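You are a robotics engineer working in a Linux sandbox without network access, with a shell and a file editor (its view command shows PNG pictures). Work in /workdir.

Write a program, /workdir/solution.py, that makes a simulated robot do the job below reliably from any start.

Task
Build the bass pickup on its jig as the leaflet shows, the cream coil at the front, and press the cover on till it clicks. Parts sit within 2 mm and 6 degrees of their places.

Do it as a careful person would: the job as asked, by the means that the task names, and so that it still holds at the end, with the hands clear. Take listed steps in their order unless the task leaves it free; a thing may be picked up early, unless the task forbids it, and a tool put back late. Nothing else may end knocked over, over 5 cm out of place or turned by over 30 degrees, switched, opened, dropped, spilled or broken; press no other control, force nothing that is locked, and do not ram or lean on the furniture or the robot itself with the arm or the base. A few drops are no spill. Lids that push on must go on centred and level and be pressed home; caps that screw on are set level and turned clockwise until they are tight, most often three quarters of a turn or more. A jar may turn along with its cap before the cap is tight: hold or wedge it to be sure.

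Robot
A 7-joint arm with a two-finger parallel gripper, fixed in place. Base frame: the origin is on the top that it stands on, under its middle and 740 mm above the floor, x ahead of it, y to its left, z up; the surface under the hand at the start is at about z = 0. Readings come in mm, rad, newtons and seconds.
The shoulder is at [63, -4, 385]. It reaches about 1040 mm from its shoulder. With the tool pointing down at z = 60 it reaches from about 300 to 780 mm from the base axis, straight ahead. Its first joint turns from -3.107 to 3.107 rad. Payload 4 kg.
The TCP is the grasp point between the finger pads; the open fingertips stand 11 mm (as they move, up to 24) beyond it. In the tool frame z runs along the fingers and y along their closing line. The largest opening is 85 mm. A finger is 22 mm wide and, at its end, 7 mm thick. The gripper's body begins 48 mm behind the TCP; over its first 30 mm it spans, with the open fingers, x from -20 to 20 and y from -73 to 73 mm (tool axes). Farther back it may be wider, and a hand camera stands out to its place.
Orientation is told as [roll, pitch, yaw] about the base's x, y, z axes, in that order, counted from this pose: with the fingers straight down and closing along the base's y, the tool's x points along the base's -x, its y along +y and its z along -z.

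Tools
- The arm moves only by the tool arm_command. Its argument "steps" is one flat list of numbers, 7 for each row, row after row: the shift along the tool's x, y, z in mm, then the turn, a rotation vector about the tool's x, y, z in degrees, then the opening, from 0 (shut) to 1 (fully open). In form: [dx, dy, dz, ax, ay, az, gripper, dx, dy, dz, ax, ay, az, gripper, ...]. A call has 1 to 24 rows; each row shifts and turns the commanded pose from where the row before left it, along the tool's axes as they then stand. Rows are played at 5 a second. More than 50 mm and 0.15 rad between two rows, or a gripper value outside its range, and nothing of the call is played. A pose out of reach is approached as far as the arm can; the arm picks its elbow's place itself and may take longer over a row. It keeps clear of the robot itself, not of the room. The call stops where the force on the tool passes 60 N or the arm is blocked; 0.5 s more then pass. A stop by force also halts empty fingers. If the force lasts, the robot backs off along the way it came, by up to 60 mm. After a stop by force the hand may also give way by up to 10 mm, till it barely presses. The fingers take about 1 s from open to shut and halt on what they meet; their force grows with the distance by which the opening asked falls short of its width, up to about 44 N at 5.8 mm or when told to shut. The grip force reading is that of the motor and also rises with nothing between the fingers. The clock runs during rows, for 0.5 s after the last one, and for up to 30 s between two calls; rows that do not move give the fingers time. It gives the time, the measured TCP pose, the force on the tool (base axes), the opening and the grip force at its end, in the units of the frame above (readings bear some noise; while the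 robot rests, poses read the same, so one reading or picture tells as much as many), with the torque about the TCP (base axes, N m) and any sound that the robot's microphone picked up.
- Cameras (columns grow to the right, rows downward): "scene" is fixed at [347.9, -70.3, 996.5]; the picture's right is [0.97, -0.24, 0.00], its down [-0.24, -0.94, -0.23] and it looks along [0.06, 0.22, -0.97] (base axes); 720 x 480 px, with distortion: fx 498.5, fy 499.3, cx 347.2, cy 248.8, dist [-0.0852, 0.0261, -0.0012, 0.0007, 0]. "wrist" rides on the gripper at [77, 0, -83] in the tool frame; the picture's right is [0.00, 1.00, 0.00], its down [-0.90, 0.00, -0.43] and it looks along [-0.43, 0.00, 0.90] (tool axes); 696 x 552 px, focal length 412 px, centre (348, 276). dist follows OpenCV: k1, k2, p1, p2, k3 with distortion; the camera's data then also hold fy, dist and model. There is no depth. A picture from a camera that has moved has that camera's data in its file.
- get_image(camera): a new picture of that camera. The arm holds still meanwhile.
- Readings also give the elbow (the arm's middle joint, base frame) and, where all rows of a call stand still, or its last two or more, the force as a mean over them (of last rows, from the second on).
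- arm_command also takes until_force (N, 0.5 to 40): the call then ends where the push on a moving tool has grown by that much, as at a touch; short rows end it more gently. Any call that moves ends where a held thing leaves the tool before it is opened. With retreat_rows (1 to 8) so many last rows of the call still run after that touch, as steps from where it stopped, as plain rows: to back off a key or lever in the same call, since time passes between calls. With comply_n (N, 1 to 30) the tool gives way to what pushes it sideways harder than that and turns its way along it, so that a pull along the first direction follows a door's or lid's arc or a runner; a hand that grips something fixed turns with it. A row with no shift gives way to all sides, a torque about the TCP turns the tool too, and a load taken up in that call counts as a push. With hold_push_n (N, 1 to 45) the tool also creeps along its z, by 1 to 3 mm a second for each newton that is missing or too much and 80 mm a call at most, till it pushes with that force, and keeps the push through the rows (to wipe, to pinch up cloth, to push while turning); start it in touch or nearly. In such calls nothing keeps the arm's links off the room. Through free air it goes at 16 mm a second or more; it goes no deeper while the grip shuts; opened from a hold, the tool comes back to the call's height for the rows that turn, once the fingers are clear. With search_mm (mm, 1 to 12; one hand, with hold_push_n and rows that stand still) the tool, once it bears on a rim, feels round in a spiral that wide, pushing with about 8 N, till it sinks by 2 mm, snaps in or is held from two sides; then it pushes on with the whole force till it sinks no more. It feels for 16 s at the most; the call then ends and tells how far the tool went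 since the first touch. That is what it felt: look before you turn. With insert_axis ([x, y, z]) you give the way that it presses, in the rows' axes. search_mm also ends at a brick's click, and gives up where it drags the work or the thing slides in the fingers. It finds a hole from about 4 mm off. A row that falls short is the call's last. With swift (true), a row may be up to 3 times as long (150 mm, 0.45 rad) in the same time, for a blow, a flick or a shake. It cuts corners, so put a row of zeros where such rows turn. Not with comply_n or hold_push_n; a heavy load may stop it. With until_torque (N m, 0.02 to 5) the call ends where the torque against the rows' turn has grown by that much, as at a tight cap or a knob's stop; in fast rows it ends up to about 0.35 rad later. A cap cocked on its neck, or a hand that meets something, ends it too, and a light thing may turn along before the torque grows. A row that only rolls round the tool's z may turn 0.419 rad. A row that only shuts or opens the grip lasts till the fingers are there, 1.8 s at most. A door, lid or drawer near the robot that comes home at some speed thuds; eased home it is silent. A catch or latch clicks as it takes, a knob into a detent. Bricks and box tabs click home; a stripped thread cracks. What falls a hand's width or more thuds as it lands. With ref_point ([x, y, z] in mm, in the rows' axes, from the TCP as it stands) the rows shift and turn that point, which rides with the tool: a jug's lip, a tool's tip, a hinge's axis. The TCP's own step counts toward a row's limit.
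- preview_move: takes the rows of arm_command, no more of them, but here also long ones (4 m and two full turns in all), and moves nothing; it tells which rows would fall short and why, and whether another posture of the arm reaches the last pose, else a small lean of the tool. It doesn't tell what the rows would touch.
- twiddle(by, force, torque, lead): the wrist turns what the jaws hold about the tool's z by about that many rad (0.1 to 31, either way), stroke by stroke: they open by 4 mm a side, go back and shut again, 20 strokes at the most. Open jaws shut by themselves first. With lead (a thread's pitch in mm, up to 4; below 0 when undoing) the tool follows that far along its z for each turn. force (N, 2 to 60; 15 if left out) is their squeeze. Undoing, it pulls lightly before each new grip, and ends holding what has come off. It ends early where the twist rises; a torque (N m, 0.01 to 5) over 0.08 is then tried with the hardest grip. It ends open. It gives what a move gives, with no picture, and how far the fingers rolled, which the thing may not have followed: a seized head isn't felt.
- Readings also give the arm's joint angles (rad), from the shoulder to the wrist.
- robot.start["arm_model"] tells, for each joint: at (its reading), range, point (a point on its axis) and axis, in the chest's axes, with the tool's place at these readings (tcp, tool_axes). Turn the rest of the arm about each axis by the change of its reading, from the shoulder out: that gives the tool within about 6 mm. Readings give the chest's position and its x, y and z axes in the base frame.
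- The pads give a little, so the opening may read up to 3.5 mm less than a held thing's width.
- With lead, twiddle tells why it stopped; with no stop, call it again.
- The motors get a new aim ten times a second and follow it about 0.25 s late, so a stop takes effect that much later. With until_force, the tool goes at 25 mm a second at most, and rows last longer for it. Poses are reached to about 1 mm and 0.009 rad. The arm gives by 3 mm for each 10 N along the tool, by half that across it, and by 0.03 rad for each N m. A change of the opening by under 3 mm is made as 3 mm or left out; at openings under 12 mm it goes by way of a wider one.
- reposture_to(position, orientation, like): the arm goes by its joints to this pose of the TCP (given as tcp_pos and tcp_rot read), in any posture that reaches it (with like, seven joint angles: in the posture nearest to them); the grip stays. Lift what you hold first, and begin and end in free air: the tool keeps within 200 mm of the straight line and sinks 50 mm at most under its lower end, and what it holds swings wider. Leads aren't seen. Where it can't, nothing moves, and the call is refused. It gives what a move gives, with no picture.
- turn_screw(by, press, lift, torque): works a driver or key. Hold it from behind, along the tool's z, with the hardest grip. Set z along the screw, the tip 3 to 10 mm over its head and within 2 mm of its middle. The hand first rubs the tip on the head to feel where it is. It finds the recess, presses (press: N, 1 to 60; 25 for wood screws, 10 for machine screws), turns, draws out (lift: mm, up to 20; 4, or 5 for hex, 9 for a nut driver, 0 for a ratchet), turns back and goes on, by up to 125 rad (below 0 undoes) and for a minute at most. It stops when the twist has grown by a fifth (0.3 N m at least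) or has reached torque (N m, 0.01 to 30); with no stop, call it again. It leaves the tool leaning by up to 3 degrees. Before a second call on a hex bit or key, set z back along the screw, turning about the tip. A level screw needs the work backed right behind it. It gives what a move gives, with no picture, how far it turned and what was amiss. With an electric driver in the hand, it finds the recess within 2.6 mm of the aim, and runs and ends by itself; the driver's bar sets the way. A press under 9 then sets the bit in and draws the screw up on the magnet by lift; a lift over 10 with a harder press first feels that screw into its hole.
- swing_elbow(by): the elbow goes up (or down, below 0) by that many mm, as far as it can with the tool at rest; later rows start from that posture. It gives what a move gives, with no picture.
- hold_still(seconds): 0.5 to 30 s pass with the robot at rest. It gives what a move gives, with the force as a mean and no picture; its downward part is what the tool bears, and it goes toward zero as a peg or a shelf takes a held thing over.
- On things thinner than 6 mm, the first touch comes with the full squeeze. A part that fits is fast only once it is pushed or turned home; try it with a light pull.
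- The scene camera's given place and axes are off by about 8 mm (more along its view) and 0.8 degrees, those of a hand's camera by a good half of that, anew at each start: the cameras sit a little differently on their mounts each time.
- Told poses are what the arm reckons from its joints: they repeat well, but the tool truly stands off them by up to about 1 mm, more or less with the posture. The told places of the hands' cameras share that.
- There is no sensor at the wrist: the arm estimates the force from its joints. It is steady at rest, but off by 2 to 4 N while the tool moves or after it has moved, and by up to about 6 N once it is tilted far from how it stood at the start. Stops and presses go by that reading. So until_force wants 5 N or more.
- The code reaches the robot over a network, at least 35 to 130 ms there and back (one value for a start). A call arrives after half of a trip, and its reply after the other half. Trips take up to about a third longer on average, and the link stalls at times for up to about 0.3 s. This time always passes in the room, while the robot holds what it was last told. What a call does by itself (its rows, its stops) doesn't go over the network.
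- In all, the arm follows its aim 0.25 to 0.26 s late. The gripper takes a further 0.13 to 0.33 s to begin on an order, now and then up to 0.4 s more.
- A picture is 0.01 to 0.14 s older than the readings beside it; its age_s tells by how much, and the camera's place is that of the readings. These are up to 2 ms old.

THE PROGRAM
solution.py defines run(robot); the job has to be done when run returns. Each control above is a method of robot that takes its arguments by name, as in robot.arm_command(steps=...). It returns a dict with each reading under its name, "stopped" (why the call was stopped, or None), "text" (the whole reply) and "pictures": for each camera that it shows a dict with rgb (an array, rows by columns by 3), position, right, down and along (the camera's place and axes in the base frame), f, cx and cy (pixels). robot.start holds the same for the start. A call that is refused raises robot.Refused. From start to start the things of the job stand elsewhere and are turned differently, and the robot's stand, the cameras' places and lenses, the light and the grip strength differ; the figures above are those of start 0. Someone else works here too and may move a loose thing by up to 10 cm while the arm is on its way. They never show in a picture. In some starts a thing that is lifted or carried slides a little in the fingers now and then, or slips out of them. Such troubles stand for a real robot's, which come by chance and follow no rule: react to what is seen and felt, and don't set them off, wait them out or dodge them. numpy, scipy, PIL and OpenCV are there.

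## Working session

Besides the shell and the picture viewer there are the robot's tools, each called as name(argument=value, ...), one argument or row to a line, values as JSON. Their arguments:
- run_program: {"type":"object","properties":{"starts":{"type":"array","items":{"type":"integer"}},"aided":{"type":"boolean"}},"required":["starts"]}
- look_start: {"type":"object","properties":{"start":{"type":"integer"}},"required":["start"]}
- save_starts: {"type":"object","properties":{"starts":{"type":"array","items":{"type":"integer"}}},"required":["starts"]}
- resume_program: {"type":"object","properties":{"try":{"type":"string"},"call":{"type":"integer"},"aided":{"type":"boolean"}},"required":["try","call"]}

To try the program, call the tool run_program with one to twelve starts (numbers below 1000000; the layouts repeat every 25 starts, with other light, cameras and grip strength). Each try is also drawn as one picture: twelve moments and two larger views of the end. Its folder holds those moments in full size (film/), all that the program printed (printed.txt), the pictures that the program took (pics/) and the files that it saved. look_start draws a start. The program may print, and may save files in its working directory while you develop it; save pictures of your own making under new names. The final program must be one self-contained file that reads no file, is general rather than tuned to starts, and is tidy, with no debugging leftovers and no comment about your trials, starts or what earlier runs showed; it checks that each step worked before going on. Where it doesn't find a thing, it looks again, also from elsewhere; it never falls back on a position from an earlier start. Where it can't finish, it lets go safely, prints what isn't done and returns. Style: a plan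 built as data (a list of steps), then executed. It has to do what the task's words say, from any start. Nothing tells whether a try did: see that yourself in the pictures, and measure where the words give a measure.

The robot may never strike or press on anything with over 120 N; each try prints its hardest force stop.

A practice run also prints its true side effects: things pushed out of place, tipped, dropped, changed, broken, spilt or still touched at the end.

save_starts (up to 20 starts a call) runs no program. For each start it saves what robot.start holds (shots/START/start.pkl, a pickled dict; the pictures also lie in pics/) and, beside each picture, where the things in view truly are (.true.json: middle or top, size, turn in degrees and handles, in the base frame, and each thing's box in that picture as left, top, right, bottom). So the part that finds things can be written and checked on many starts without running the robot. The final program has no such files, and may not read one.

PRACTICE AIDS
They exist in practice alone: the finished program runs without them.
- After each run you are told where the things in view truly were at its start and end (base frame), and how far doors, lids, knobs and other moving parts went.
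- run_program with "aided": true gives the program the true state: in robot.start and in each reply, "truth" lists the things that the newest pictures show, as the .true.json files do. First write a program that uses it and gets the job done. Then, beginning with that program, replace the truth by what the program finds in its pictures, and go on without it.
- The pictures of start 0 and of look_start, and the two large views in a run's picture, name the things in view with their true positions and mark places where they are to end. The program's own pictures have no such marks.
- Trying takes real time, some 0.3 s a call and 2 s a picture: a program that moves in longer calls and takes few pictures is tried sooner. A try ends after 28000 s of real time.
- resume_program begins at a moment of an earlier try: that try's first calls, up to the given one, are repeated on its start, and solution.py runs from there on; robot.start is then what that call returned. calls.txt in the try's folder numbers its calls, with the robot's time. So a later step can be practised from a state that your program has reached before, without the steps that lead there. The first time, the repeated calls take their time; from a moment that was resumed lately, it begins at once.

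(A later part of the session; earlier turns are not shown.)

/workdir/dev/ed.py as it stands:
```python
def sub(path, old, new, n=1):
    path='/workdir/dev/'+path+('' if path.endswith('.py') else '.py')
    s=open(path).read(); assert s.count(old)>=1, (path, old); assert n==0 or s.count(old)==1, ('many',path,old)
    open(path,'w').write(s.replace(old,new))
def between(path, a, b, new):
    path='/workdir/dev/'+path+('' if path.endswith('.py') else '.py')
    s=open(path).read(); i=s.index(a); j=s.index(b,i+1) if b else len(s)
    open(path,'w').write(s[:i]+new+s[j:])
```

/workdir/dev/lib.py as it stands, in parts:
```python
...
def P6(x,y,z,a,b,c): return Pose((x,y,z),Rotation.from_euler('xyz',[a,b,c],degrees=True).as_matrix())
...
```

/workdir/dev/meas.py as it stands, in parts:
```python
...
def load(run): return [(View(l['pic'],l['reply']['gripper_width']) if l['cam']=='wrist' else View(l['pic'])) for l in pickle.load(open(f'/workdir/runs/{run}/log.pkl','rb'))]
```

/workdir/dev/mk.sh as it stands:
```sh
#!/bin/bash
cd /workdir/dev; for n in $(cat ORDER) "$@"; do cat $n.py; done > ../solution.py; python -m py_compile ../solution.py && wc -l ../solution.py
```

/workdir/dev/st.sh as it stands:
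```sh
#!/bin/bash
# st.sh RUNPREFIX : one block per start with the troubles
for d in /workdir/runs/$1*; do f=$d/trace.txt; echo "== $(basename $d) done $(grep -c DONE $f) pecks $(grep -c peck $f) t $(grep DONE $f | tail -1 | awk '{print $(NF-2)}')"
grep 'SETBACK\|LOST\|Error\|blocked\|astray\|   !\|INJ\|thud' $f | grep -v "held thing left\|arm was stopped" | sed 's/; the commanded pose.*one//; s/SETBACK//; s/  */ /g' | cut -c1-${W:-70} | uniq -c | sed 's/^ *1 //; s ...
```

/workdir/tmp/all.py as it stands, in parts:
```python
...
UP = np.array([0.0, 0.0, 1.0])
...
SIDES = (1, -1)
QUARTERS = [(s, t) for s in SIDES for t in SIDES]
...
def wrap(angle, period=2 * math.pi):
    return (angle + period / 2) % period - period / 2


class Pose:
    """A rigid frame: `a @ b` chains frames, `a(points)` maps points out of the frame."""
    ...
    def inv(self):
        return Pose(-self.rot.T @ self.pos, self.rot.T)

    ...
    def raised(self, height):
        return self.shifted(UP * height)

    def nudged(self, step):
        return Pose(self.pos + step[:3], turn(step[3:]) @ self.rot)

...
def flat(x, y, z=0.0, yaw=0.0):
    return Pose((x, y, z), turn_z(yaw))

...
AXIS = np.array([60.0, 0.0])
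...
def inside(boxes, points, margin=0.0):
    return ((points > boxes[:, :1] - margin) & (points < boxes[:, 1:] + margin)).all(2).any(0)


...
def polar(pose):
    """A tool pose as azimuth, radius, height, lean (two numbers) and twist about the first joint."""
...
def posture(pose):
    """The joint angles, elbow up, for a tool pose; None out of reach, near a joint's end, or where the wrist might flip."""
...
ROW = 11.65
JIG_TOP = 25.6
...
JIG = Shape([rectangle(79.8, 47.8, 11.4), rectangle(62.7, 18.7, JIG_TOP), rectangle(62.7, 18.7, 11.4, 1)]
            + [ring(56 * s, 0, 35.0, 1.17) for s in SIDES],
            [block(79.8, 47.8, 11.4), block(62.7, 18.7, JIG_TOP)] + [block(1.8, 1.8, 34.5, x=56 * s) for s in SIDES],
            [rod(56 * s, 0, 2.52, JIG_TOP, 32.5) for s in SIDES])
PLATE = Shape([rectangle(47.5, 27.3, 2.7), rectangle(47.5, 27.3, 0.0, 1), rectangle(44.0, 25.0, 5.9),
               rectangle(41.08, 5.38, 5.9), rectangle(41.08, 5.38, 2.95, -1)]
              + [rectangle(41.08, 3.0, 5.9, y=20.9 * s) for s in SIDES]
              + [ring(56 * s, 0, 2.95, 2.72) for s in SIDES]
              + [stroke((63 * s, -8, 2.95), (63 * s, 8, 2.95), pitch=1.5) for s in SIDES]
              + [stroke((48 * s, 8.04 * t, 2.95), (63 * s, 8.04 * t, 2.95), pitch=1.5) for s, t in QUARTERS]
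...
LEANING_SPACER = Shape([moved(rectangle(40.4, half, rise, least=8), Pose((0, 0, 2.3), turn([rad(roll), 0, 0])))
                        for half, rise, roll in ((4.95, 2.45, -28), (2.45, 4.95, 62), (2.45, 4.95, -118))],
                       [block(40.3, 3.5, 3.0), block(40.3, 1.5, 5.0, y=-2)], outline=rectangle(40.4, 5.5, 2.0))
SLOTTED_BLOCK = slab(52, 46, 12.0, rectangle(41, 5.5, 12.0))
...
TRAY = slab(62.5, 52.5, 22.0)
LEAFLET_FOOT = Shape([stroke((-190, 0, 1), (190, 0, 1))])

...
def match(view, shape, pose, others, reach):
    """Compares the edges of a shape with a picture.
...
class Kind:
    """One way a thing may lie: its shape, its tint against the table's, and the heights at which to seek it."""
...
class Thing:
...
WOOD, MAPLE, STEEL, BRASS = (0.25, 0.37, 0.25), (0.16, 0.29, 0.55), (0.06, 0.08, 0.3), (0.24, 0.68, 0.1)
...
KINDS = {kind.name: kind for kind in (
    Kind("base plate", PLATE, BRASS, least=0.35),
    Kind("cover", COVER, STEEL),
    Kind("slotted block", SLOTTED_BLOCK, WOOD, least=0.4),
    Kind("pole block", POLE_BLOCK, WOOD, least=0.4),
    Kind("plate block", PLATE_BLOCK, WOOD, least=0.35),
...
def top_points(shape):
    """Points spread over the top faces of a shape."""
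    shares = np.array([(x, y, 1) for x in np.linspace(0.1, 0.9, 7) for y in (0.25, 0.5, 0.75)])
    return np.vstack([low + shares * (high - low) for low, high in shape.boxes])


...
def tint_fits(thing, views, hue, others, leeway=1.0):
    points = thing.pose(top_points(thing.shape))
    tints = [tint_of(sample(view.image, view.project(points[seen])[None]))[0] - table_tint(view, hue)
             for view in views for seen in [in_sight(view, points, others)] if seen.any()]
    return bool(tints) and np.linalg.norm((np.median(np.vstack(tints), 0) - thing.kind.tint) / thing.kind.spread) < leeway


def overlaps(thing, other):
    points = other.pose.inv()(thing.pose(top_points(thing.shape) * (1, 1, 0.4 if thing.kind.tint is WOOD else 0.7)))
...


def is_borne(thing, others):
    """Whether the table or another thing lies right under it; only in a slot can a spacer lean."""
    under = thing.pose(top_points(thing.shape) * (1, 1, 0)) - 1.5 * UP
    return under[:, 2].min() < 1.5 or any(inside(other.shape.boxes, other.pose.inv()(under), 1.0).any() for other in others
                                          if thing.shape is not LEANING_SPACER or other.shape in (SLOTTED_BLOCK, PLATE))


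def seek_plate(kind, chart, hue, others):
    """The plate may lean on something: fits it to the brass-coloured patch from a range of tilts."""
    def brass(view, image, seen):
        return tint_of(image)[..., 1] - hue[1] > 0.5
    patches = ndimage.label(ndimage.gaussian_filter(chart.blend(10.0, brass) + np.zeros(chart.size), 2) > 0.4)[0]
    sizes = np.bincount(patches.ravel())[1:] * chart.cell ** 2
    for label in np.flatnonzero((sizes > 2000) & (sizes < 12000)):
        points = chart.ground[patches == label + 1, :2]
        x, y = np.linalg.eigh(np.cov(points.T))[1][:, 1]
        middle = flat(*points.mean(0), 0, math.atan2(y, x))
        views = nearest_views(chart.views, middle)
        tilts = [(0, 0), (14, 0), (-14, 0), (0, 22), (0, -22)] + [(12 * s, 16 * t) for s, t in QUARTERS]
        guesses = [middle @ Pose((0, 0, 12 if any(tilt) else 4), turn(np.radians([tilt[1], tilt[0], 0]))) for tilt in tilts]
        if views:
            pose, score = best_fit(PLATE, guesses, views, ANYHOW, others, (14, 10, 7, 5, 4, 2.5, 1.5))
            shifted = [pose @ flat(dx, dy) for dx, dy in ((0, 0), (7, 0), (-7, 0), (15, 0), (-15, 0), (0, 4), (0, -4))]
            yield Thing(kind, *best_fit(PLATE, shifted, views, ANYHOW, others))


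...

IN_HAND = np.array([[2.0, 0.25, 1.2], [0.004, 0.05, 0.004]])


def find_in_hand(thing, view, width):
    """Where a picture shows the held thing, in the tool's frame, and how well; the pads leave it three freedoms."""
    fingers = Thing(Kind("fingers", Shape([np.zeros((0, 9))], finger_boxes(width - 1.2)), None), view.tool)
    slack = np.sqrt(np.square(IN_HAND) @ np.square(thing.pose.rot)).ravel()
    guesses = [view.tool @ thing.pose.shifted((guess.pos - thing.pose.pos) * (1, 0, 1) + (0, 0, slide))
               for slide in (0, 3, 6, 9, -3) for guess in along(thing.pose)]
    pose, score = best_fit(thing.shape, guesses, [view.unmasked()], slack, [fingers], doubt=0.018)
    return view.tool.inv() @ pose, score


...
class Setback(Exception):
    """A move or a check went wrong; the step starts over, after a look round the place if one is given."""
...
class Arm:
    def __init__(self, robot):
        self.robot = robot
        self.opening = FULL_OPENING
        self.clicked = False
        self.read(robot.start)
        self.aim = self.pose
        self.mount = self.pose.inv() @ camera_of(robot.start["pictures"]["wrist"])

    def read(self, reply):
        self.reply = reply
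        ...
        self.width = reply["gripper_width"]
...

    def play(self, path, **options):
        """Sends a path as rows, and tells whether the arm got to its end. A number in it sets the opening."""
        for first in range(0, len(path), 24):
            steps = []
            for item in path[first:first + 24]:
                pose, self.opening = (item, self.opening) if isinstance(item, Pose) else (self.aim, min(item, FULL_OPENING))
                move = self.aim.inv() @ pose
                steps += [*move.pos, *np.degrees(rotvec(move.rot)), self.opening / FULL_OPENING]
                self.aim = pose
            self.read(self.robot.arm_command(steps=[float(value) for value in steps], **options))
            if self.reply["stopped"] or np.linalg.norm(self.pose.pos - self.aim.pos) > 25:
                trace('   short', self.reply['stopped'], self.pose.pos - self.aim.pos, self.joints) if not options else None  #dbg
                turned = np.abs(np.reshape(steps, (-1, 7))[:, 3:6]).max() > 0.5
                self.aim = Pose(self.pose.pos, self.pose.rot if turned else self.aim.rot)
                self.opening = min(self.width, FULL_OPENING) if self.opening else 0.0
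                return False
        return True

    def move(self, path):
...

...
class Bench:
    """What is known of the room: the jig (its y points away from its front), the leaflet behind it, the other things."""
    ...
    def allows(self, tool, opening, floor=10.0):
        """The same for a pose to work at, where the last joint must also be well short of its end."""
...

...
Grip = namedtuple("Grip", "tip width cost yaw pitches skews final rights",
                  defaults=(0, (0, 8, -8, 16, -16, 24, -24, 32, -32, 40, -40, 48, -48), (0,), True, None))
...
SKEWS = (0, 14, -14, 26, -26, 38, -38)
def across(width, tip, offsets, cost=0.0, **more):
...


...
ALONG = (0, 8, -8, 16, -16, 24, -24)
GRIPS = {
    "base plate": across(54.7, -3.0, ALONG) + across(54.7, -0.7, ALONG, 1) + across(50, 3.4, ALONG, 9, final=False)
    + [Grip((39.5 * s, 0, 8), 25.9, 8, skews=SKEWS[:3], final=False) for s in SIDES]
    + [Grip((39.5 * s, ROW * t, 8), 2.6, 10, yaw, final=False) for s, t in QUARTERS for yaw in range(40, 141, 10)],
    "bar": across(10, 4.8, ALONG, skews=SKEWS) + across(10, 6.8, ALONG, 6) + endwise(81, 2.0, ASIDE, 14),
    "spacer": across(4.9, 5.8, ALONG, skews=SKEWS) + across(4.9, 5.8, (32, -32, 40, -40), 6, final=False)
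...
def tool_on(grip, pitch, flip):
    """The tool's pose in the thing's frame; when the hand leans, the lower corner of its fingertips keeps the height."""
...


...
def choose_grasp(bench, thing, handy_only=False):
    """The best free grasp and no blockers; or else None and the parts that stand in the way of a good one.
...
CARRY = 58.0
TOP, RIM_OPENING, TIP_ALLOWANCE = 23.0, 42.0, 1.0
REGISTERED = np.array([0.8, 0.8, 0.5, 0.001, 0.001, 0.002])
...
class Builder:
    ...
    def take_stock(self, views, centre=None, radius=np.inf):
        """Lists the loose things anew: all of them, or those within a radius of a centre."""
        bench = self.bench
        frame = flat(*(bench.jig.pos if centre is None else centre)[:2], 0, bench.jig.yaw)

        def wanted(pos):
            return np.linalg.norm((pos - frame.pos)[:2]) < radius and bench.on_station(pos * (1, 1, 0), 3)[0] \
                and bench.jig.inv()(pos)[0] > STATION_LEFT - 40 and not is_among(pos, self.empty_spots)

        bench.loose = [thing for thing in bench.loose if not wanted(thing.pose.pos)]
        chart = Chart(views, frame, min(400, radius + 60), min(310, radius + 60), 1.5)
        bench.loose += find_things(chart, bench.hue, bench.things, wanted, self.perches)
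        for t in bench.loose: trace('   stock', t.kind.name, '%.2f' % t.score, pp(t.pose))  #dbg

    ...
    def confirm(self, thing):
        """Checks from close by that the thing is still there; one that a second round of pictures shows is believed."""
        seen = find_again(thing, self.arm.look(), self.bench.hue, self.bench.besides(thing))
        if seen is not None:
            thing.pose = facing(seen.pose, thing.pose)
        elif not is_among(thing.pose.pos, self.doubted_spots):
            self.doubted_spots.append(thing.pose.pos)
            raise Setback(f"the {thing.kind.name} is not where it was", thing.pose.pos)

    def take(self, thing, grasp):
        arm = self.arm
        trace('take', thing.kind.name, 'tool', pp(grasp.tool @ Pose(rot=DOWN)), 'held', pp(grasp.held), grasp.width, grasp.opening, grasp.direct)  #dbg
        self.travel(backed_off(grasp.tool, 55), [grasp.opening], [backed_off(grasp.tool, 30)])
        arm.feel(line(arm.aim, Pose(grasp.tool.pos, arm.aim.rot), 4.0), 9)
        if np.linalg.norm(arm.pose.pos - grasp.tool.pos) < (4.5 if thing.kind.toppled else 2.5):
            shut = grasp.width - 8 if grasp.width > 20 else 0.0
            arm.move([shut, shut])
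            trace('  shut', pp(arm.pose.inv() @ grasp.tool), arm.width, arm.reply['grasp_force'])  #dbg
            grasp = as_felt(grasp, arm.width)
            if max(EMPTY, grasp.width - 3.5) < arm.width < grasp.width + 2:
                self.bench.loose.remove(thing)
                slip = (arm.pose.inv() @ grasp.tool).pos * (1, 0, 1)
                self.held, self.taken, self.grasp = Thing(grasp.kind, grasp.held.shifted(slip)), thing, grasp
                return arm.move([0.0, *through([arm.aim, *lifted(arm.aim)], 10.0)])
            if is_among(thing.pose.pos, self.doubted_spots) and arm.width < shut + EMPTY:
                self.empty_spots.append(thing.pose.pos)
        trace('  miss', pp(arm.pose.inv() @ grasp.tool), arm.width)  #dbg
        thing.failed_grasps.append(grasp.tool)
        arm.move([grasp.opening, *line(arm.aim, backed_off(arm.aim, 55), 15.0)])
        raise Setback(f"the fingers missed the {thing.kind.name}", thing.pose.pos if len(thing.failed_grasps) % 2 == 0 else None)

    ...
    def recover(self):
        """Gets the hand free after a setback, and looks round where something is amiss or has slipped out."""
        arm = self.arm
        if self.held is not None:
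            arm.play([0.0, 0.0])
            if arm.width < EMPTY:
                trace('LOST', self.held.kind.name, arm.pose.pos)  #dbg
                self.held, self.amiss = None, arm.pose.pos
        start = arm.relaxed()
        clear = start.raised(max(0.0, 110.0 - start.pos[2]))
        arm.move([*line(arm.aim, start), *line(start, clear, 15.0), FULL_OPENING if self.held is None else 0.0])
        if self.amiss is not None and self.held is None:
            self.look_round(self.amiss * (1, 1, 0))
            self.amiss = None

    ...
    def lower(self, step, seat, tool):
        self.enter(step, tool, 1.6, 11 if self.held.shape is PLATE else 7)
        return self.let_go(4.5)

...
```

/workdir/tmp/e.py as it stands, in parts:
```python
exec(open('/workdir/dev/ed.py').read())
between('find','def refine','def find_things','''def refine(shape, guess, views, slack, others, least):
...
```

View /workdir/tmp/a.png

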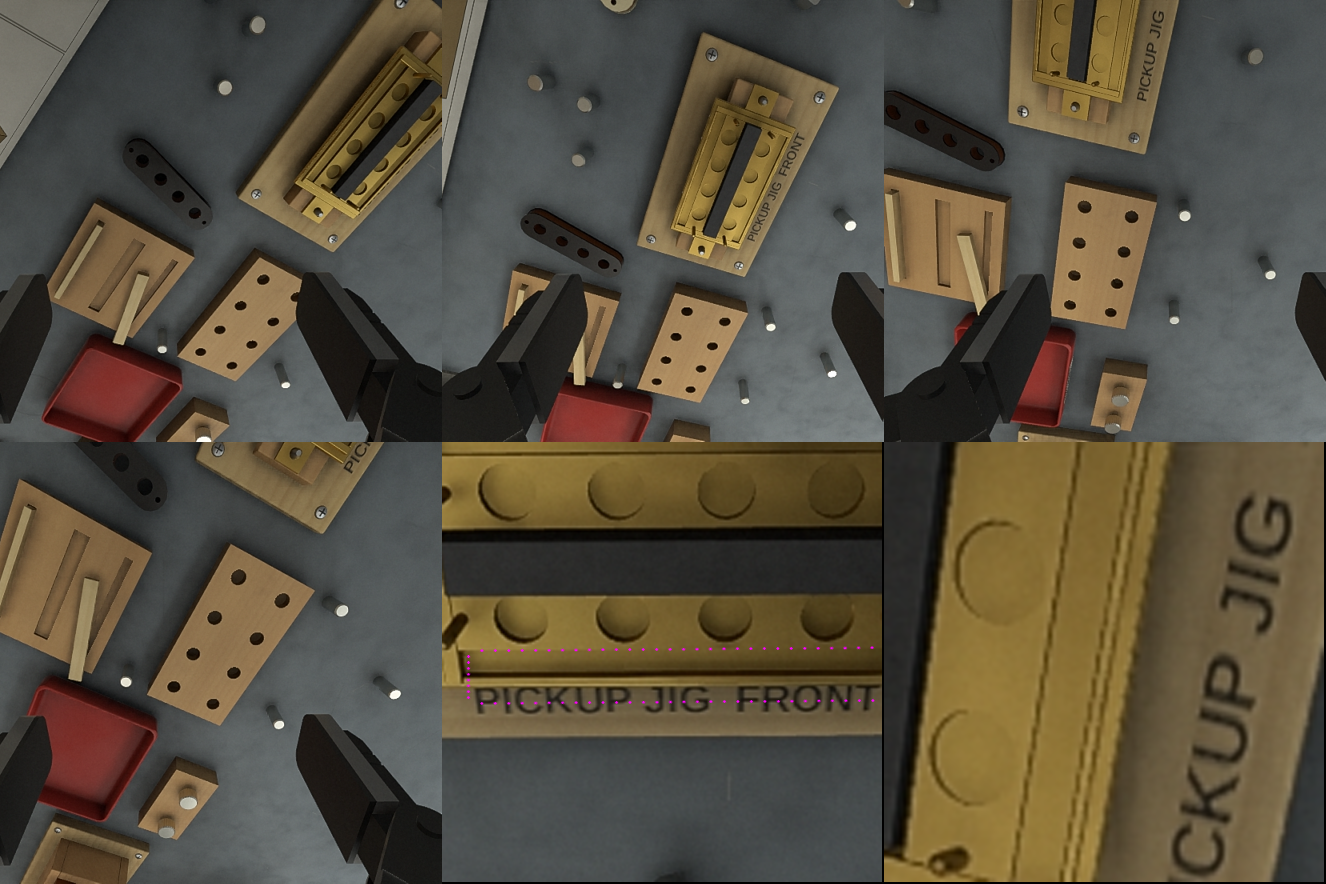

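```bash
cd /workdir && cat > tmp/ed1.py <<'E'
exec(open('/workdir/dev/ed.py').read())
between('find','def is_borne(','def seek_plate(','''def is_borne(thing, others):
    """Whether the table or another thing lies right under it."""
    under = thing.pose(top_points(thing.shape) * (1, 1, 0)) - 1.5 * UP
    return under[:, 2].min() < 1.5 or any(inside(other.shape.boxes, other.pose.inv()(under), 1.0).any() for other in others)


def lies_in_slot(thing, others):
    for other in others:
        local = other.pose.inv() @ thing.pose
        if abs(local.pos[0]) < 8 and abs(wrap(local.yaw, math.pi)) < 0.08 \\
                and any(abs(local.pos[1] - y) < 4.5 for y in SLOTS.get(other.shape, ())):
            return True
    return False


''')
sub('shapes','LEAFLET_FOOT =','SLOTS = {SLOTTED_BLOCK: (-34, 0, 34), PLATE: (-20.9, 0, 20.9)}\nLEAFLET_FOOT =')
sub('find','''        return wanted(thing.pose.pos) and not any(overlaps(thing, other) for other in things) \\
            and tint_fits(''','''        return wanted(thing.pose.pos) and not any(overlaps(thing, other) for other in things) \\
            and (thing.shape is not LEANING_SPACER or lies_in_slot(thing, things)) \\
            and tint_fits(''')
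sub('find','''    slack = np.sqrt(np.square(IN_HAND) @ np.square(thing.pose.rot)).ravel()
''','''    slack = np.sqrt(np.square(BY_POSTS if thing.shape is PLATE else IN_HAND) @ np.square(thing.pose.rot)).ravel()
''')
sub('find','''[0.004, 0.05, 0.004]])
''','''[0.004, 0.05, 0.004]])
BY_POSTS = np.array([[2.0, 0.25, 1.2], [0.004, 0.05, 0.02]])
''')
sub('job','''        def wanted(pos):
            return np.linalg.norm((pos - frame.pos)[:2]) < radius and''','''        def wanted(pos, reach=radius):
            return np.linalg.norm((pos - frame.pos)[:2]) < reach and''')
sub('job','if not wanted(thing.pose.pos)]','if not wanted(thing.pose.pos, radius - 15)]')
sub('grasp','''    "base plate": across(54.7, -3.0, ALONG) + across(54.7, -0.7, ALONG, 1) + across(50, 3.4, ALONG, 9, final=False)
    + [Grip((39.5 * s, 0, 8), 25.9, 8, skews=SKEWS[:3], final=False) for s in SIDES]
    + [Grip((39.5 * s, ROW * t, 8), 2.6, 10, yaw, final=False) for s, t in QUARTERS for yaw in range(40, 141, 10)],
''','''    "base plate": [Grip((0, ROW * s, 8), 81.4, 0, 90) for s in SIDES]
    + [Grip((39.5 * s, 0, 8), 25.9, 6, skews=SKEWS[:3], final=False) for s in SIDES]
    + [Grip((39.5 * s, ROW * t, 8), 2.6, 8, yaw, final=False) for s, t in QUARTERS for yaw in range(40, 141, 10)]
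    + across(54.7, -3.0, ALONG, 16, final=False) + across(54.7, -0.7, ALONG, 22, final=False),
''')
sub('job','11 if self.held.shape is PLATE else 7','9 if self.held.shape is PLATE else 7')
sub('job','23.0, 42.0, 1.0','23.0, 42.0, 0.8')
sub('arm','''            steps = []
''','''            steps, trail = [], [self.aim.pos]
''')
sub('arm','''                self.aim = pose
            self.read(self.robot.arm_command(steps=[float(value) for value in steps], **options))
''','''                self.aim = pose
                trail.append(pose.pos)
            self.read(self.robot.arm_command(steps=[float(value) for value in steps], **options))
            self.lately = trail[max(0, np.linalg.norm(np.array(trail) - self.pose.pos, axis=1).argmin() - 3)]
''')
sub('arm','''        self.aim = self.pose
        self.mount''','''        self.aim, self.lately = self.pose, self.pose.pos
        self.mount''')
sub('arm','''        """Sends a path as rows, and tells whether the arm got to its end. A number in it sets the opening."""''','''        """Sends a path as rows, and tells whether the arm got to its end. A number in it sets the opening.

        `lately` keeps the place a few rows back, since a loss is noticed only that much later.
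        """''')
sub('job','''        if self.held is not None:
            arm.play([0.0, 0.0])''','''        if self.held is not None:
            place = arm.lately
            arm.play([0.0, 0.0])''')
sub('job','self.held, self.amiss = None, arm.pose.pos','self.held, self.amiss = None, place')
sub('job',"trace('LOST', self.held.kind.name, arm.pose.pos)","trace('LOST', self.held.kind.name, place, arm.pose.pos)")
E
python tmp/ed1.py && dev/mk.sh && cat > tmp/t_plate.py <<'E'
exec(open('/workdir/dev/lib.py').read())
trace=lambda *a:None
import re
seen=set()
for d in sorted(glob.glob('/workdir/runs/022*')+glob.glob('/workdir/runs/027*')+glob.glob('/workdir/runs/024*')):
    k=int(d.split('start')[1])%25
    if k in seen or not glob.glob(d+'/state_*'): continue
    seen.add(k)
    s=pickle.load(open(sorted(glob.glob(d+'/state_*.pkl'))[0],'rb')); bench=Bench(); bench.jig=Pose(*s['jig']); bench.leaflet=Pose(*s['leaflet']); bench.leaflet_half=222
    bench.built=[Thing(Kind('jig',JIG,WOOD),bench.jig)]
    for l in open(d+'/trace.txt'):
        if l.startswith('   stock'):
            v=[float(x) for x in re.findall(r'-?\d+\.\d+',l)]; bench.loose.append(Thing(KINDS[re.match(r'   stock (\D+) ',l).group(1)],P6(*v[1:7])))
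        elif bench.loose: break
    p=[t for t in bench.loose if t.shape is PLATE][0]
    g,bl=choose_grasp(bench,p); print(k,'r%.0f'%np.linalg.norm(p.pose.pos[:2]-AXIS),'tilt%.0f'%np.degrees(p.pose.tilt),g and (g.width,g.opening,g.direct,'lean%.0f'%np.degrees(g.tool.tilt)),[b.kind.name for b in bl],end=' ')
    if g and g.direct:
        tools=[bench.jig@flat(0,0,JIG_TOP,y)@g.held.inv() for y in (0,math.pi)]; print([bench.allows(t,82) and bench.allows(t.raised(18),82) for t in tools],end='')
    print()
E
python tmp/t_plate.py
```

```text
1658 ../solution.py
1 r865 tilt11 (2.6, 15, False, 'lean21') [] 
11 r771 tilt9 (81.4, 85, True, 'lean15') [] [True, True]
15 r490 tilt13 (81.4, 85, True, 'lean13') [] [True, True]
16 r568 tilt8 (81.4, 85, True, 'lean8') [] [True, True]
17 r710 tilt0 (81.4, 85, True, 'lean0') [] [True, True]
18 r800 tilt16 (2.6, 15, False, 'lean15') [] 
19 r869 tilt9 (2.6, 15, False, 'lean26') [] 
20 r468 tilt0 (81.4, 85, True, 'lean0') [] [True, True]
21 r578 tilt29 (81.4, 85, True, 'lean21') [] [True, True]
22 r635 tilt0 (81.4, 85, True, 'lean0') [] [True, True]
23 r636 tilt1 (81.4, 85, True, 'lean1') [] [True, True]
5 r675 tilt1 (81.4, 85, True, 'lean1') [] [True, True]
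2 r688 tilt8 (81.4, 85, True, 'lean8') [] [True, True]
4 r719 tilt11 (81.4, 85, True, 'lean11') [] [True, True]
0 r565 tilt13 (81.4, 85, True, 'lean13') [] [np.False_, False]
3 r599 tilt13 (81.4, 85, True, 'lean13') [] [False, False]
6 r670 tilt0 (81.4, 85, True, 'lean0') [] [True, True]
7 r433 tilt0 (81.4, 85, True, 'lean0') [] [False, False]
8 r818 tilt7 (81.4, 85, True, 'lean19') [] [True, True]
10 r653 tilt0 (81.4, 85, True, 'lean0') [] [True, True]
12 r859 tilt1 (2.6, 15, False, 'lean23') [] 
13 r702 tilt0 (81.4, 85, True, 'lean0') [] [True, True]
14 r695 tilt0 (81.4, 85, True, 'lean0') [] [True, True]
24 r764 tilt0 (2.6, 15, False, 'lean0') [] 
```

```bash
cd /workdir && cat > tmp/t5.py <<'E'
exec(open('/workdir/dev/lib.py').read())
for run in ('027_start50','027_start53'):
  s=pickle.load(open(sorted(glob.glob('/workdir/runs/'+run+'/state_*.pkl'))[0],'rb')); bench=Bench(); bench.jig=Pose(*s['jig']); bench.leaflet=Pose(*s['leaflet']); bench.leaflet_half=222
  for flip in (0,math.pi):
    held=tool_on(GRIPS['base plate'][0],0,flip).inv()
    for y in (0,math.pi):
        t=bench.jig@flat(0,0,JIG_TOP,y)@held.inv()
        WRIST_BENT=0.22; a=bench.allows(t,82); WRIST_BENT=-1
        print(run,t.pos,'twist %.0f'%np.degrees(polar(t)[5]),a,posture(t),bench.allows(t,82))
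  held=tool_on(GRIPS['spacer'][0],0,0).inv(); t=bench.jig@flat(0,-20.9,JIG_TOP+3)@held.inv(); print('spacer',posture(t))
  held=tool_on(Grip((0,0,-.7),54.7,0),0,0).inv(); t=bench.jig@flat(0,0,JIG_TOP)@held.inv(); print('rim',posture(t))
E
python tmp/t5.py
```

```text
027_start50 [319.71 241.49  45.68] twist -313 False [ 0.75  0.84  0.    2.17 -0.    0.13 -2.32] False
027_start50 [319.73 218.19  45.68] twist -130 False [ 0.7   0.83  0.    2.22 -0.    0.09  0.87] True
027_start50 [319.71 241.49  45.68] twist -133 False [ 0.75  0.84  0.    2.17 -0.    0.13  0.82] True
027_start50 [319.73 218.19  45.68] twist -310 False [ 0.7   0.83  0.    2.22 -0.    0.09 -2.27] True
spacer [ 0.68  0.79  0.    2.24 -0.    0.11  2.46]
rim [ 0.72  0.84  0.    2.2  -0.    0.11  2.42]
027_start53 [ 241.8  -319.64   45.38] twist -300 False [-1.05  0.84  0.    2.13 -0.    0.17 -2.09] True
027_start53 [ 218.5  -319.66   45.38] twist -116 False [-1.11  0.84  0.    2.16 -0.    0.14  1.11] True
027_start53 [ 241.8  -319.64   45.38] twist -120 False [-1.05  0.84  0.    2.13 -0.    0.17  1.05] True
027_start53 [ 218.5  -319.66   45.38] twist -296 False [-1.11  0.84  0.    2.16 -0.    0.14 -2.03] True
spacer [-1.13  0.8   0.    2.18 -0.    0.16  2.71]
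rim [-1.08  0.84  0.    2.15 -0.    0.15  2.65]
```

```bash
cd /workdir && cat > dev/inj.py <<'E'
_take, _aim = Builder.take, Builder.aim_at  #dbg
_rng = np.random.default_rng()  #dbg
_P = {'base plate': .5, 'bar': .4, 'spacer': .3, 'cream coil': .5, 'black coil': .4, 'pole piece': .15, 'cover': .5}  #dbg
_Q = {'bar': .3, 'spacer': .3, 'black coil': .3}  #dbg
_n = {}  #dbg
def take_inj(self, thing, grasp):  #dbg
    part = thing.kind.part  #dbg
    if not grasp.direct or _n.get(part, 0) >= 2 or _rng.random() > _P[part]:  #dbg
        return _take(self, thing, grasp)  #dbg
    global lifted  #dbg
    keep = lifted  #dbg
    h = _rng.uniform(22, 55)  #dbg
    lifted = lambda tool: [tool.raised(12), tool.raised(h).nudged(np.r_[0, 0, 0, _rng.normal(0, 0.05, 2), 0])]  #dbg
    try: _take(self, thing, grasp)  #dbg
    finally: lifted = keep  #dbg
    _n[part] = _n.get(part, 0) + 1  #dbg
    trace('INJ', part, round(h))  #dbg
    self.arm.move([max(12.5, grasp.width + 5)] * 2)  #dbg
    self.arm.move([self.arm.aim.raised(20)])  #dbg
    raise Setback("the arm was stopped on its way")  #dbg
def aim_inj(self, step):  #dbg
    if _n.get(step.part, 0) >= 2 or _rng.random() > _Q.get(step.part, 0):  #dbg
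        return _aim(self, step)  #dbg
    _n[step.part] = _n.get(step.part, 0) + 1  #dbg
    def glide(path):  #dbg
        k = _rng.integers(1, len(path) + 1)  #dbg
        self.arm.move(path[:k] + [max(12.5, self.grasp.width + 5)] * 2)  #dbg
        trace('INJ carry', step.part, np.round(self.bench.jig.inv()(self.arm.pose.pos)))  #dbg
        self.arm.move(path[k - 1:k + 3])  #dbg
        raise Setback("the arm was stopped on its way")  #dbg
    self.arm.glide = glide  #dbg
    try: return _aim(self, step)  #dbg
    finally: del self.arm.glide  #dbg
Builder.take, Builder.aim_at = take_inj, aim_inj  #dbg
E
dev/mk.sh inj
```

```text
1692 ../solution.py
```

run_program(
  starts=[100,103,107,111,121,104,108,109],
  aided=true,
)

```text
start 100: the program ran to its end; ended at 794 s after 417 calls; force stops 0; side effects: none; picture: runs/029_start100/film.png
truly, at the start (base frame, mm): pickup base plate middle [604.0, 163.0, 22.0], turned 151.0 degrees; ceramic bar middle [214.0, 81.0, 5.0], turned -139.0 degrees; maple spacer middle [143.0, 305.0, 14.0], turned 8.0 degrees; cream coil middle [494.0, 333.0, 6.0], turned 1.0 degrees; maple spacer middle [133.0, 372.0, 14.0], turned 8.0 degrees; black coil middle [389.0, 322.0, 6.0], turned 36.0 degrees; pole piece middle [257.0, 321.0, 12.0], turned 22.0 degrees; pole piece middle [291.0, 153.0, 12.0], turned 144.0 degrees; pole piece middle [364.0, 389.0, 12.0], turned 21.0 degrees; pole piece middle [342.0, 94.0, 12.0], turned -95.0 degrees; pole piece middle [273.0, 106.0, 12.0], turned -124.0 degrees; pole piece middle [310.0, 387.0, 12.0], turned -11.0 degrees; pole piece middle [474.0, 385.0, 12.0], turned -45.0 degrees; pole piece middle [303.0, 313.0, 12.0], turned 65.0 degrees; pickup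 cover middle [518.0, 271.0, 12.0], turned -9.0 degrees; leaflet middle [376.0, 530.0, 133.0], turned -6.0 degrees
truly, at the end (base frame, mm): pickup base plate middle [320.0, 230.0, 36.0], turned -180.0 degrees; ceramic bar middle [321.0, 230.0, 34.0], turned 180.0 degrees; cream coil middle [321.0, 218.0, 45.0], turned 0.0 degrees; maple spacer middle [321.0, 251.0, 34.0], turned 0.0 degrees; black coil middle [320.0, 242.0, 45.0], turned 0.0 degrees; pole piece middle [330.0, 219.0, 41.0], turned -4.0 degrees; pole piece middle [292.0, 219.0, 41.0], turned 146.0 degrees; pole piece middle [311.0, 242.0, 41.0], turned -10.0 degrees; pole piece middle [349.0, 219.0, 41.0], turned -90.0 degrees; pole piece middle [349.0, 242.0, 41.0], turned 87.0 degrees; pole piece middle [292.0, 242.0, 41.0], turned -17.0 degrees; pole piece middle [330.0, 242.0, 41.0], turned -56.0 degrees; pole piece middle [311.0, 219.0, 41.0], turned 38.0 degrees; pickup cover middle [320.0, 230.0, 41.0], turned 0.0 degrees; pole block middle [144.0, 200.0, 8.0], turned 0.0 degrees; slotted block middle [138.0, 338.0, 6.0], turned 8.0 degrees
The pickup is built.

start 103: the program ran to its end; ended at 1448 s after 711 calls; force stops 0; side effects: none; picture: runs/029_start103/film.png
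truly, at the start (base frame, mm): pickup base plate middle [152.0, -593.0, 22.0], turned 176.0 degrees; maple spacer middle [263.0, -151.0, 14.0], turned -90.0 degrees; cream coil middle [387.0, -511.0, 6.0], turned -110.0 degrees; maple spacer middle [331.0, -152.0, 14.0], turned -90.0 degrees; black coil middle [311.0, -381.0, 6.0], turned -84.0 degrees; pole piece middle [394.0, -362.0, 12.0], turned 149.0 degrees; pole piece middle [309.0, -261.0, 12.0], turned -8.0 degrees; pole piece middle [329.0, -307.0, 12.0], turned 154.0 degrees; pole piece middle [360.0, -235.0, 12.0], turned -133.0 degrees; pole piece middle [373.0, -323.0, 12.0], turned 30.0 degrees; pole piece middle [240.0, -505.0, 12.0], turned 157.0 degrees; pickup cover middle [300.0, -530.0, 12.0], turned -84.0 degrees; leaflet middle [546.0, -361.0, 133.0], turned -95.0 degrees; slotted block middle [297.0, -152.0, 6.0], turned -90.0 degrees; plate block middle [170.0, -535.0, 8.0], turned -70.0 degrees; pole block middle [200.0, -144.0, 8.0], turned -90.0 degrees
truly, at the end (base frame, mm): 
The pickup is built.

start 107: the program ran to its end; ended at 813 s after 423 calls; force stops 0; side effects: none; picture: runs/029_start107/film.png
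truly, at the start (base frame, mm): pickup base plate middle [481.0, 100.0, 10.0], turned -145.0 degrees; ceramic bar middle [249.0, 107.0, 5.0], turned 101.0 degrees; maple spacer middle [148.0, 286.0, 14.0], turned 0.0 degrees; cream coil middle [484.0, 394.0, 6.0], turned 0.0 degrees; maple spacer middle [148.0, 354.0, 14.0], turned 0.0 degrees; black coil middle [393.0, 343.0, 6.0], turned -111.0 degrees; pole piece middle [378.0, 156.0, 12.0], turned 157.0 degrees; pole piece middle [324.0, 293.0, 12.0], turned -98.0 degrees; pole piece middle [184.0, 111.0, 12.0], turned -122.0 degrees; pole piece middle [275.0, 381.0, 12.0], turned -31.0 degrees; pole piece middle [200.0, -6.0, 12.0], turned 146.0 degrees; pole piece middle [203.0, 387.0, 12.0], turned 54.0 degrees; pole piece middle [259.0, 328.0, 12.0], turned -103.0 degrees; pole piece middle [310.0, 393.0, 12.0], turned -63.0 degrees; pickup cover middle [512.0, 309.0, 12.0], turned 10.0 degrees; plate block middle [495.0, 180.0, 8.0], turned 0.0 degrees
truly, at the end (base frame, mm): pickup base plate middle [320.0, 230.0, 36.0], turned 0.0 degrees; ceramic bar middle [320.0, 231.0, 34.0], turned 0.0 degrees; cream coil middle [320.0, 219.0, 45.0], turned 0.0 degrees; black coil middle [320.0, 242.0, 45.0], turned 180.0 degrees; pole piece middle [291.0, 219.0, 41.0], turned 145.0 degrees; pole piece middle [349.0, 242.0, 41.0], turned 58.0 degrees; pole piece middle [291.0, 242.0, 41.0], turned -103.0 degrees; pole piece middle [329.0, 219.0, 41.0], turned -52.0 degrees; pole piece middle [330.0, 242.0, 41.0], turned 169.0 degrees; pole piece middle [311.0, 242.0, 41.0], turned 8.0 degrees; pole piece middle [311.0, 219.0, 41.0], turned -146.0 degrees; pole piece middle [349.0, 219.0, 41.0], turned -105.0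 degrees; pickup cover middle [320.0, 230.0, 41.0], turned 0.0 degrees; pole block middle [144.0, 200.0, 8.0], turned 0.0 degrees; plate block middle [495.0, 180.0, 8.0], turned 0.0 degrees; slotted block middle [148.0, 320.0, 6.0], turned 0.0 degrees
The pickup is built.

start 111: the program ran to its end; ended at 554 s after 277 calls; force stops 0; side effects: none; picture: runs/029_start111/film.png
truly, at the start (base frame, mm): pickup base plate middle [621.0, -529.0, 18.0], turned -117.0 degrees; ceramic bar middle [659.0, -133.0, 5.0], turned -128.0 degrees; maple spacer middle [519.0, -115.0, 14.0], turned -45.0 degrees; cream coil middle [857.0, -285.0, 6.0], turned -59.0 degrees; maple spacer middle [567.0, -66.0, 14.0], turned -45.0 degrees; black coil middle [734.0, -189.0, 6.0], turned -166.0 degrees; pole piece middle [684.0, -70.0, 12.0], turned 110.0 degrees; pole piece middle [514.0, -397.0, 12.0], turned -31.0 degrees; pole piece middle [426.0, -359.0, 12.0], turned -108.0 degrees; pole piece middle [471.0, -115.0, 12.0], turned 126.0 degrees; pole piece middle [618.0, -31.0, 12.0], turned -73.0 degrees; pole piece middle [499.0, -337.0, 12.0], turned -21.0 degrees; pole piece middle [469.0, -272.0, 12.0], turned 145.0 degrees; pole piece middle [337.0, -215.0, 12.0], turned 9.0 degrees; pickup cover middle [753.0, -430.0, 12.0], turned -48.0 degrees; pole block middle [455.0, -173.0, 8.0], turned -45.0 degrees
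truly, at the end (base frame, mm): pickup base plate middle [602.0, -276.0, 36.0], turned -45.0 degrees; ceramic bar middle [602.0, -276.0, 34.0], turned 135.0 degrees; cream coil middle [593.0, -284.0, 45.0], turned -45.0 degrees; black coil middle [610.0, -268.0, 45.0], turned 135.0 degrees; pole piece middle [603.0, -261.0, 41.0], turned 110.0 degrees; pole piece middle [600.0, -291.0, 41.0], turned -2.0 degrees; pole piece middle [613.0, -304.0, 41.0], turned -86.0 degrees; pole piece middle [590.0, -247.0, 41.0], turned 56.0 degrees; pole piece middle [617.0, -274.0, 41.0], turned -98.0 degrees; pole piece middle [573.0, -264.0, 41.0], turned -9.0 degrees; pole piece middle [586.0, -278.0, 41.0], turned 147.0 degrees; pole piece middle [630.0, -288.0, 41.0], turned 43.0 degrees; pickup cover middle [602.0, -276.0, 41.0], turned -45.0 degrees; pole block middle [455.0, -173.0, 8.0], turned -45.0 degrees; slotted block middle [543.0, -91.0, 6.0], turned -45.0 degrees; plate block middle [677.0, -481.0, 8.0], turned -68.0 degrees
The pickup is built.

start 121: the program ran to its end; ended at 819 s after 430 calls; force stops 0; side effects: none; picture: runs/029_start121/film.png
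truly, at the start (base frame, mm): pickup base plate middle [344.0, 501.0, 21.0], turned 20.0 degrees; ceramic bar middle [133.0, 641.0, 5.0], turned -166.0 degrees; maple spacer middle [-23.0, 382.0, 14.0], turned 46.0 degrees; cream coil middle [248.0, 667.0, 6.0], turned 140.0 degrees; maple spacer middle [-72.0, 429.0, 14.0], turned 46.0 degrees; black coil middle [45.0, 516.0, 6.0], turned 58.0 degrees; pole piece middle [222.0, 380.0, 12.0], turned 132.0 degrees; pole piece middle [191.0, 266.0, 12.0], turned 92.0 degrees; pole piece middle [24.0, 444.0, 12.0], turned 132.0 degrees; pole piece middle [45.0, 580.0, 12.0], turned 75.0 degrees; pole piece middle [185.0, 402.0, 12.0], turned -61.0 degrees; pole piece middle [85.0, 225.0, 12.0], turned -100.0 degrees; pole piece middle [225.0, 326.0, 12.0], turned -94.0 degrees; pole piece middle [-17.0, 338.0, 12.0], turned 33.0 degrees; pickup cover middle [191.0, 588.0, 12.0], turned -145.0 degrees; slotted block middle [-47.0, 406.0, 6.0], turned 46.0 degrees
truly, at the end (base frame, mm): pickup base plate middle [134.0, 460.0, 36.0], turned 45.0 degrees; ceramic bar middle [135.0, 461.0, 34.0], turned -135.0 degrees; maple spacer middle [150.0, 446.0, 34.0], turned 45.0 degrees; cream coil middle [142.0, 452.0, 45.0], turned 45.0 degrees; maple spacer middle [120.0, 475.0, 34.0], turned 45.0 degrees; black coil middle [126.0, 468.0, 45.0], turned 45.0 degrees; pole piece middle [149.0, 459.0, 41.0], turned 125.0 degrees; pole piece middle [133.0, 475.0, 41.0], turned 102.0 degrees; pole piece middle [136.0, 445.0, 41.0], turned 78.0 degrees; pole piece middle [163.0, 472.0, 41.0], turned 55.0 degrees; pole piece middle [122.0, 432.0, 41.0], turned -38.0 degrees; pole piece middle [146.0, 488.0, 41.0], turned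 -114.0 degrees; pole piece middle [106.0, 448.0, 41.0], turned -80.0 degrees; pole piece middle [120.0, 461.0, 41.0], turned -34.0 degrees; pickup cover middle [134.0, 460.0, 41.0], turned -135.0 degrees; pole block middle [31.0, 314.0, 8.0], turned 45.0 degrees
The pickup is built.

start 104: the program ran to its end; ended at 1057 s after 536 calls; force stops 0; side effects: none; picture: runs/029_start104/film.png
truly, at the start (base frame, mm): pickup base plate middle [737.0, -238.0, 18.0], turned 142.0 degrees; ceramic bar middle [402.0, -340.0, 5.0], turned 7.0 degrees; maple spacer middle [545.0, -138.0, 14.0], turned -45.0 degrees; cream coil middle [857.0, -315.0, 6.0], turned -63.0 degrees; maple spacer middle [593.0, -90.0, 14.0], turned -45.0 degrees; black coil middle [767.0, -252.0, 6.0], turned -67.0 degrees; pole piece middle [441.0, -399.0, 12.0], turned 8.0 degrees; pole piece middle [513.0, -382.0, 12.0], turned 129.0 degrees; pole piece middle [591.0, -137.0, 21.0], turned 84.0 degrees; pole piece middle [655.0, -135.0, 12.0], turned -31.0 degrees; pole piece middle [658.0, -176.0, 12.0], turned 145.0 degrees; pole piece middle [515.0, -309.0, 12.0], turned -58.0 degrees; pole piece middle [526.0, -177.0, 12.0], turned -38.0 degrees; pole piece middle [579.0, -402.0, 12.0], turned -32.0 degrees; pickup cover middle [829.0, -420.0, 12.0], turned -40.0 degrees; leaflet middle [469.0, 243.0, 133.0], turned -45.0 degrees
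truly, at the end (base frame, mm): pickup base plate middle [584.0, -362.0, 16.0], turned 135.0 degrees; ceramic bar middle [584.0, -362.0, 14.0], turned -45.0 degrees; maple spacer middle [652.0, -296.0, 17.0], turned 135.0 degrees; cream coil middle [628.0, -320.0, 32.0], turned 135.0 degrees; maple spacer middle [569.0, -377.0, 9.0], turned -45.0 degrees; black coil middle [767.0, -252.0, 6.0], turned -67.0 degrees; pole piece middle [441.0, -399.0, 12.0], turned 8.0 degrees; pole piece middle [513.0, -382.0, 12.0], turned 129.0 degrees; pole piece middle [591.0, -137.0, 21.0], turned 85.0 degrees; pole piece middle [655.0, -135.0, 12.0], turned -31.0 degrees; pole piece middle [658.0, -176.0, 12.0], turned 145.0 degrees; pole piece middle [515.0, -309.0, 12.0], turned -58.0 degrees; pole piece middle [526.0, -177.0, 12.0], turned -38.0 degrees; pole piece middle [579.0, -402.0, 12.0], turned -32.0 degrees; pickup cover middle [829.0, -420.0, 12.0], turned -40.0 degrees; plate block middle [725.0, -470.0, 8.0], turned -45.0 degrees
Not done: cream coil onto the front posts; black coil onto the back posts; pole piece into hole 1 of the cream coil; pole piece into hole 2 of the cream coil; pole piece into hole 3 of the cream coil; pole piece into hole 4 of the cream coil; pole piece into hole 1 of the black coil; pole piece into hole 2 of the black coil; pole piece into hole 3 of the black coil; pole piece into hole 4 of the black coil; cover on till it clicks

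start 108: the program ran to its end; ended at 665 s after 295 calls; force stops 0; side effects: none; picture: runs/029_start108/film.png
truly, at the start (base frame, mm): pickup base plate middle [683.0, -529.0, 18.0], turned 38.0 degrees; ceramic bar middle [593.0, -161.0, 5.0], turned 44.0 degrees; maple spacer middle [513.0, -88.0, 14.0], turned -57.0 degrees; cream coil middle [762.0, -272.0, 6.0], turned -70.0 degrees; maple spacer middle [570.0, -51.0, 14.0], turned -57.0 degrees; black coil middle [693.0, -208.0, 6.0], turned 78.0 degrees; pole piece middle [628.0, -174.0, 12.0], turned 3.0 degrees; pole piece middle [619.0, -411.0, 12.0], turned 159.0 degrees; pole piece middle [684.0, -132.0, 12.0], turned -118.0 degrees; pole piece middle [459.0, -310.0, 12.0], turned -61.0 degrees; pole piece middle [510.0, -407.0, 12.0], turned -45.0 degrees; pole piece middle [450.0, -351.0, 12.0], turned -85.0 degrees; pole piece middle [330.0, -308.0, 12.0], turned -46.0 degrees; pole piece middle [430.0, -291.0, 12.0], turned -7.0 degrees; pickup cover middle [757.0, -387.0, 12.0], turned -43.0 degrees; pole block middle [455.0, -173.0, 8.0], turned -45.0 degrees
truly, at the end (base frame, mm): pickup base plate middle [601.0, -276.0, 36.0], turned 135.0 degrees; ceramic bar middle [601.0, -276.0, 34.0], turned -45.0 degrees; maple spacer middle [616.0, -261.0, 34.0], turned -45.0 degrees; cream coil middle [593.0, -285.0, 45.0], turned -45.0 degrees; maple spacer middle [587.0, -291.0, 34.0], turned -45.0 degrees; black coil middle [610.0, -268.0, 45.0], turned 135.0 degrees; pole piece middle [628.0, -174.0, 12.0], turned 3.0 degrees; pole piece middle [619.0, -411.0, 12.0], turned 159.0 degrees; pole piece middle [684.0, -132.0, 12.0], turned -118.0 degrees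; pole piece middle [459.0, -310.0, 12.0], turned -61.0 degrees; pole piece middle [510.0, -407.0, 12.0], turned -45.0 degrees; pole piece middle [450.0, -351.0, 12.0], turned -85.0 degrees; pole piece middle [330.0, -308.0, 12.0], turned -46.0 degrees; pole piece middle [430.0, -291.0, 12.0], turned -7.0 degrees; pickup cover middle [757.0, -387.0, 12.0], turned -43.0 degrees; pole block middle [455.0, -173.0, 8.0], turned -45.0 degrees
Not done: black coil onto the back posts; pole piece into hole 1 of the cream coil; pole piece into hole 2 of the cream coil; pole piece into hole 3 of the cream coil; pole piece into hole 4 of the cream coil; pole piece into hole 1 of the black coil; pole piece into hole 2 of the black coil; pole piece into hole 3 of the black coil; pole piece into hole 4 of the black coil; cover on till it clicks

start 109: the program ran to its end; ended at 1036 s after 531 calls; force stops 0; side effects: none; picture: runs/029_start109/film.png
truly, at the start (base frame, mm): pickup base plate middle [359.0, 99.0, 10.0], turned 180.0 degrees; ceramic bar middle [317.0, 51.0, 5.0], turned 7.0 degrees; maple spacer middle [134.0, 290.0, 14.0], turned 1.0 degrees; cream coil middle [450.0, 337.0, 6.0], turned -13.0 degrees; maple spacer middle [132.0, 358.0, 14.0], turned 1.0 degrees; black coil middle [365.0, 347.0, 6.0], turned -75.0 degrees; pole piece middle [284.0, 397.0, 12.0], turned 38.0 degrees; pole piece middle [152.0, 325.0, 21.0], turned 65.0 degrees; pole piece middle [302.0, 366.0, 12.0], turned -47.0 degrees; pole piece middle [438.0, 232.0, 12.0], turned 142.0 degrees; pole piece middle [466.0, 385.0, 12.0], turned -102.0 degrees; pole piece middle [138.0, 264.0, 12.0], turned -81.0 degrees; pole piece middle [460.0, 335.0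, 12.0], turned -42.0 degrees; pole piece middle [215.0, 327.0, 12.0], turned -135.0 degrees; pickup cover middle [527.0, 241.0, 12.0], turned 0.0 degrees; plate block middle [495.0, 180.0, 8.0], turned 0.0 degrees
truly, at the end (base frame, mm): pickup base plate middle [320.0, 230.0, 36.0], turned -180.0 degrees; ceramic bar middle [321.0, 230.0, 34.0], turned 0.0 degrees; maple spacer middle [321.0, 209.0, 34.0], turned 0.0 degrees; cream coil middle [320.0, 218.0, 45.0], turned 0.0 degrees; maple spacer middle [321.0, 251.0, 34.0], turned 0.0 degrees; black coil middle [321.0, 242.0, 45.0], turned -180.0 degrees; pole piece middle [292.0, 218.0, 41.0], turned 142.0 degrees; pole piece middle [292.0, 242.0, 41.0], turned -77.0 degrees; pole piece middle [143.0, 242.0, 5.0], turned -113.0 degrees; pickup cover middle [527.0, 241.0, 12.0], turned 0.0 degrees; slotted block middle [133.0, 324.0, 6.0], turned 1.0 degrees; scrap tray middle [-7.0, 262.0, 11.0], turned 0.0 degrees; pole block middle [144.0, 200.0, 8.0], turned 0.0 degrees; screw block middle [-20.0, 155.0, 9.0], turned 0.0 degrees; phaser pedal middle [-190.0, 200.0, 44.0], turned 0.0 degrees; burnt board middle [-190.0, 325.0, 12.0], turned 0.0 degrees
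Not done: pole piece into hole 4 of the black coil; cover on till it clicks
```

```bash
cd /workdir && N=40 W=60 dev/st.sh 029 | sed 's/LOST [a-z ]*\[[^;]*;/L;/g; s/pole piece/pole/g; s/ is not where it was/ moved/g; s/the fingers missed the/missed/g'
```

```text
== 029_start100 done 15 pecks 12 t 792.6
INJ bar 25;L;L;the bar moved;INJ carry bar [ 16. -15. 100.];L;INJ spacer 47;L;INJ spacer 46;L;INJ cream coil 48;L;L;INJ pole 24;L;
== 029_start103 done 15 pecks 12 t 1447.1
INJ base plate 54;L;L;INJ carry bar [ 14. -88. 99.];L;INJ carry bar [ 2. -30. 99.];L;INJ carry spacer [ -6. -11. 98.];L;INJ carry spacer [-15. -21. 70.];L;L;L;L;missed flat spacer;L;the flat spacer moved;missed flat spacer;blocked by pole;the pole moved;INJ black coil 47;L;INJ pole 26;L;missed lying pole;the lying pole moved;INJ pole 53;L;the lying pole moved;INJ cover 34;L;
== 029_start104 done 4 pecks 2 t 361.5
the base plate moved;INJ carry spacer [-75. 10. 99.];L;INJ carry spacer [-128. -111. 99.];L;astray (4.27 -1.27 -3.74 | -5.53 1.11 -0.39) 0.42;the cream coil is not on its seat;13  no cream coil is in sight;
== 029_start107 done 15 pecks 12 t 811.3
INJ bar 52;L;INJ bar 48;L;INJ spacer 33;L;INJ carry spacer [-66. 63. 100.];L;INJ black coil 38;L;INJ carry black coil [ 26. 45. 100.];L;INJ cover 34;L;
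== 029_start108 done 5 pecks 2 t 336.0
INJ spacer 53;L;INJ black coil 48;L;INJ carry black coil [-1. 13. 85.];L;12  no way to grasp the black coil;
== 029_start109 done 13 pecks 10 t 794.7
INJ carry bar [ 8. -177. 101.];L;the bar moved;INJ carry spacer [ 113. -100. 101.];L;INJ spacer 54;L;blocked by pole;INJ cream coil 26;L;INJ black coil 50;L;INJ pole 51;L;INJ pole 46;L;the lying pole moved;14  no way to grasp the lying pole;
== 029_start111 done 15 pecks 12 t 553.0
INJ base plate 39;L;
== 029_start121 done 15 pecks 12 t 818.1
INJ spacer 38;L;INJ spacer 55;L;the flat spacer moved;INJ pole 26;L;INJ cover 28;L;INJ cover 28;L;
```

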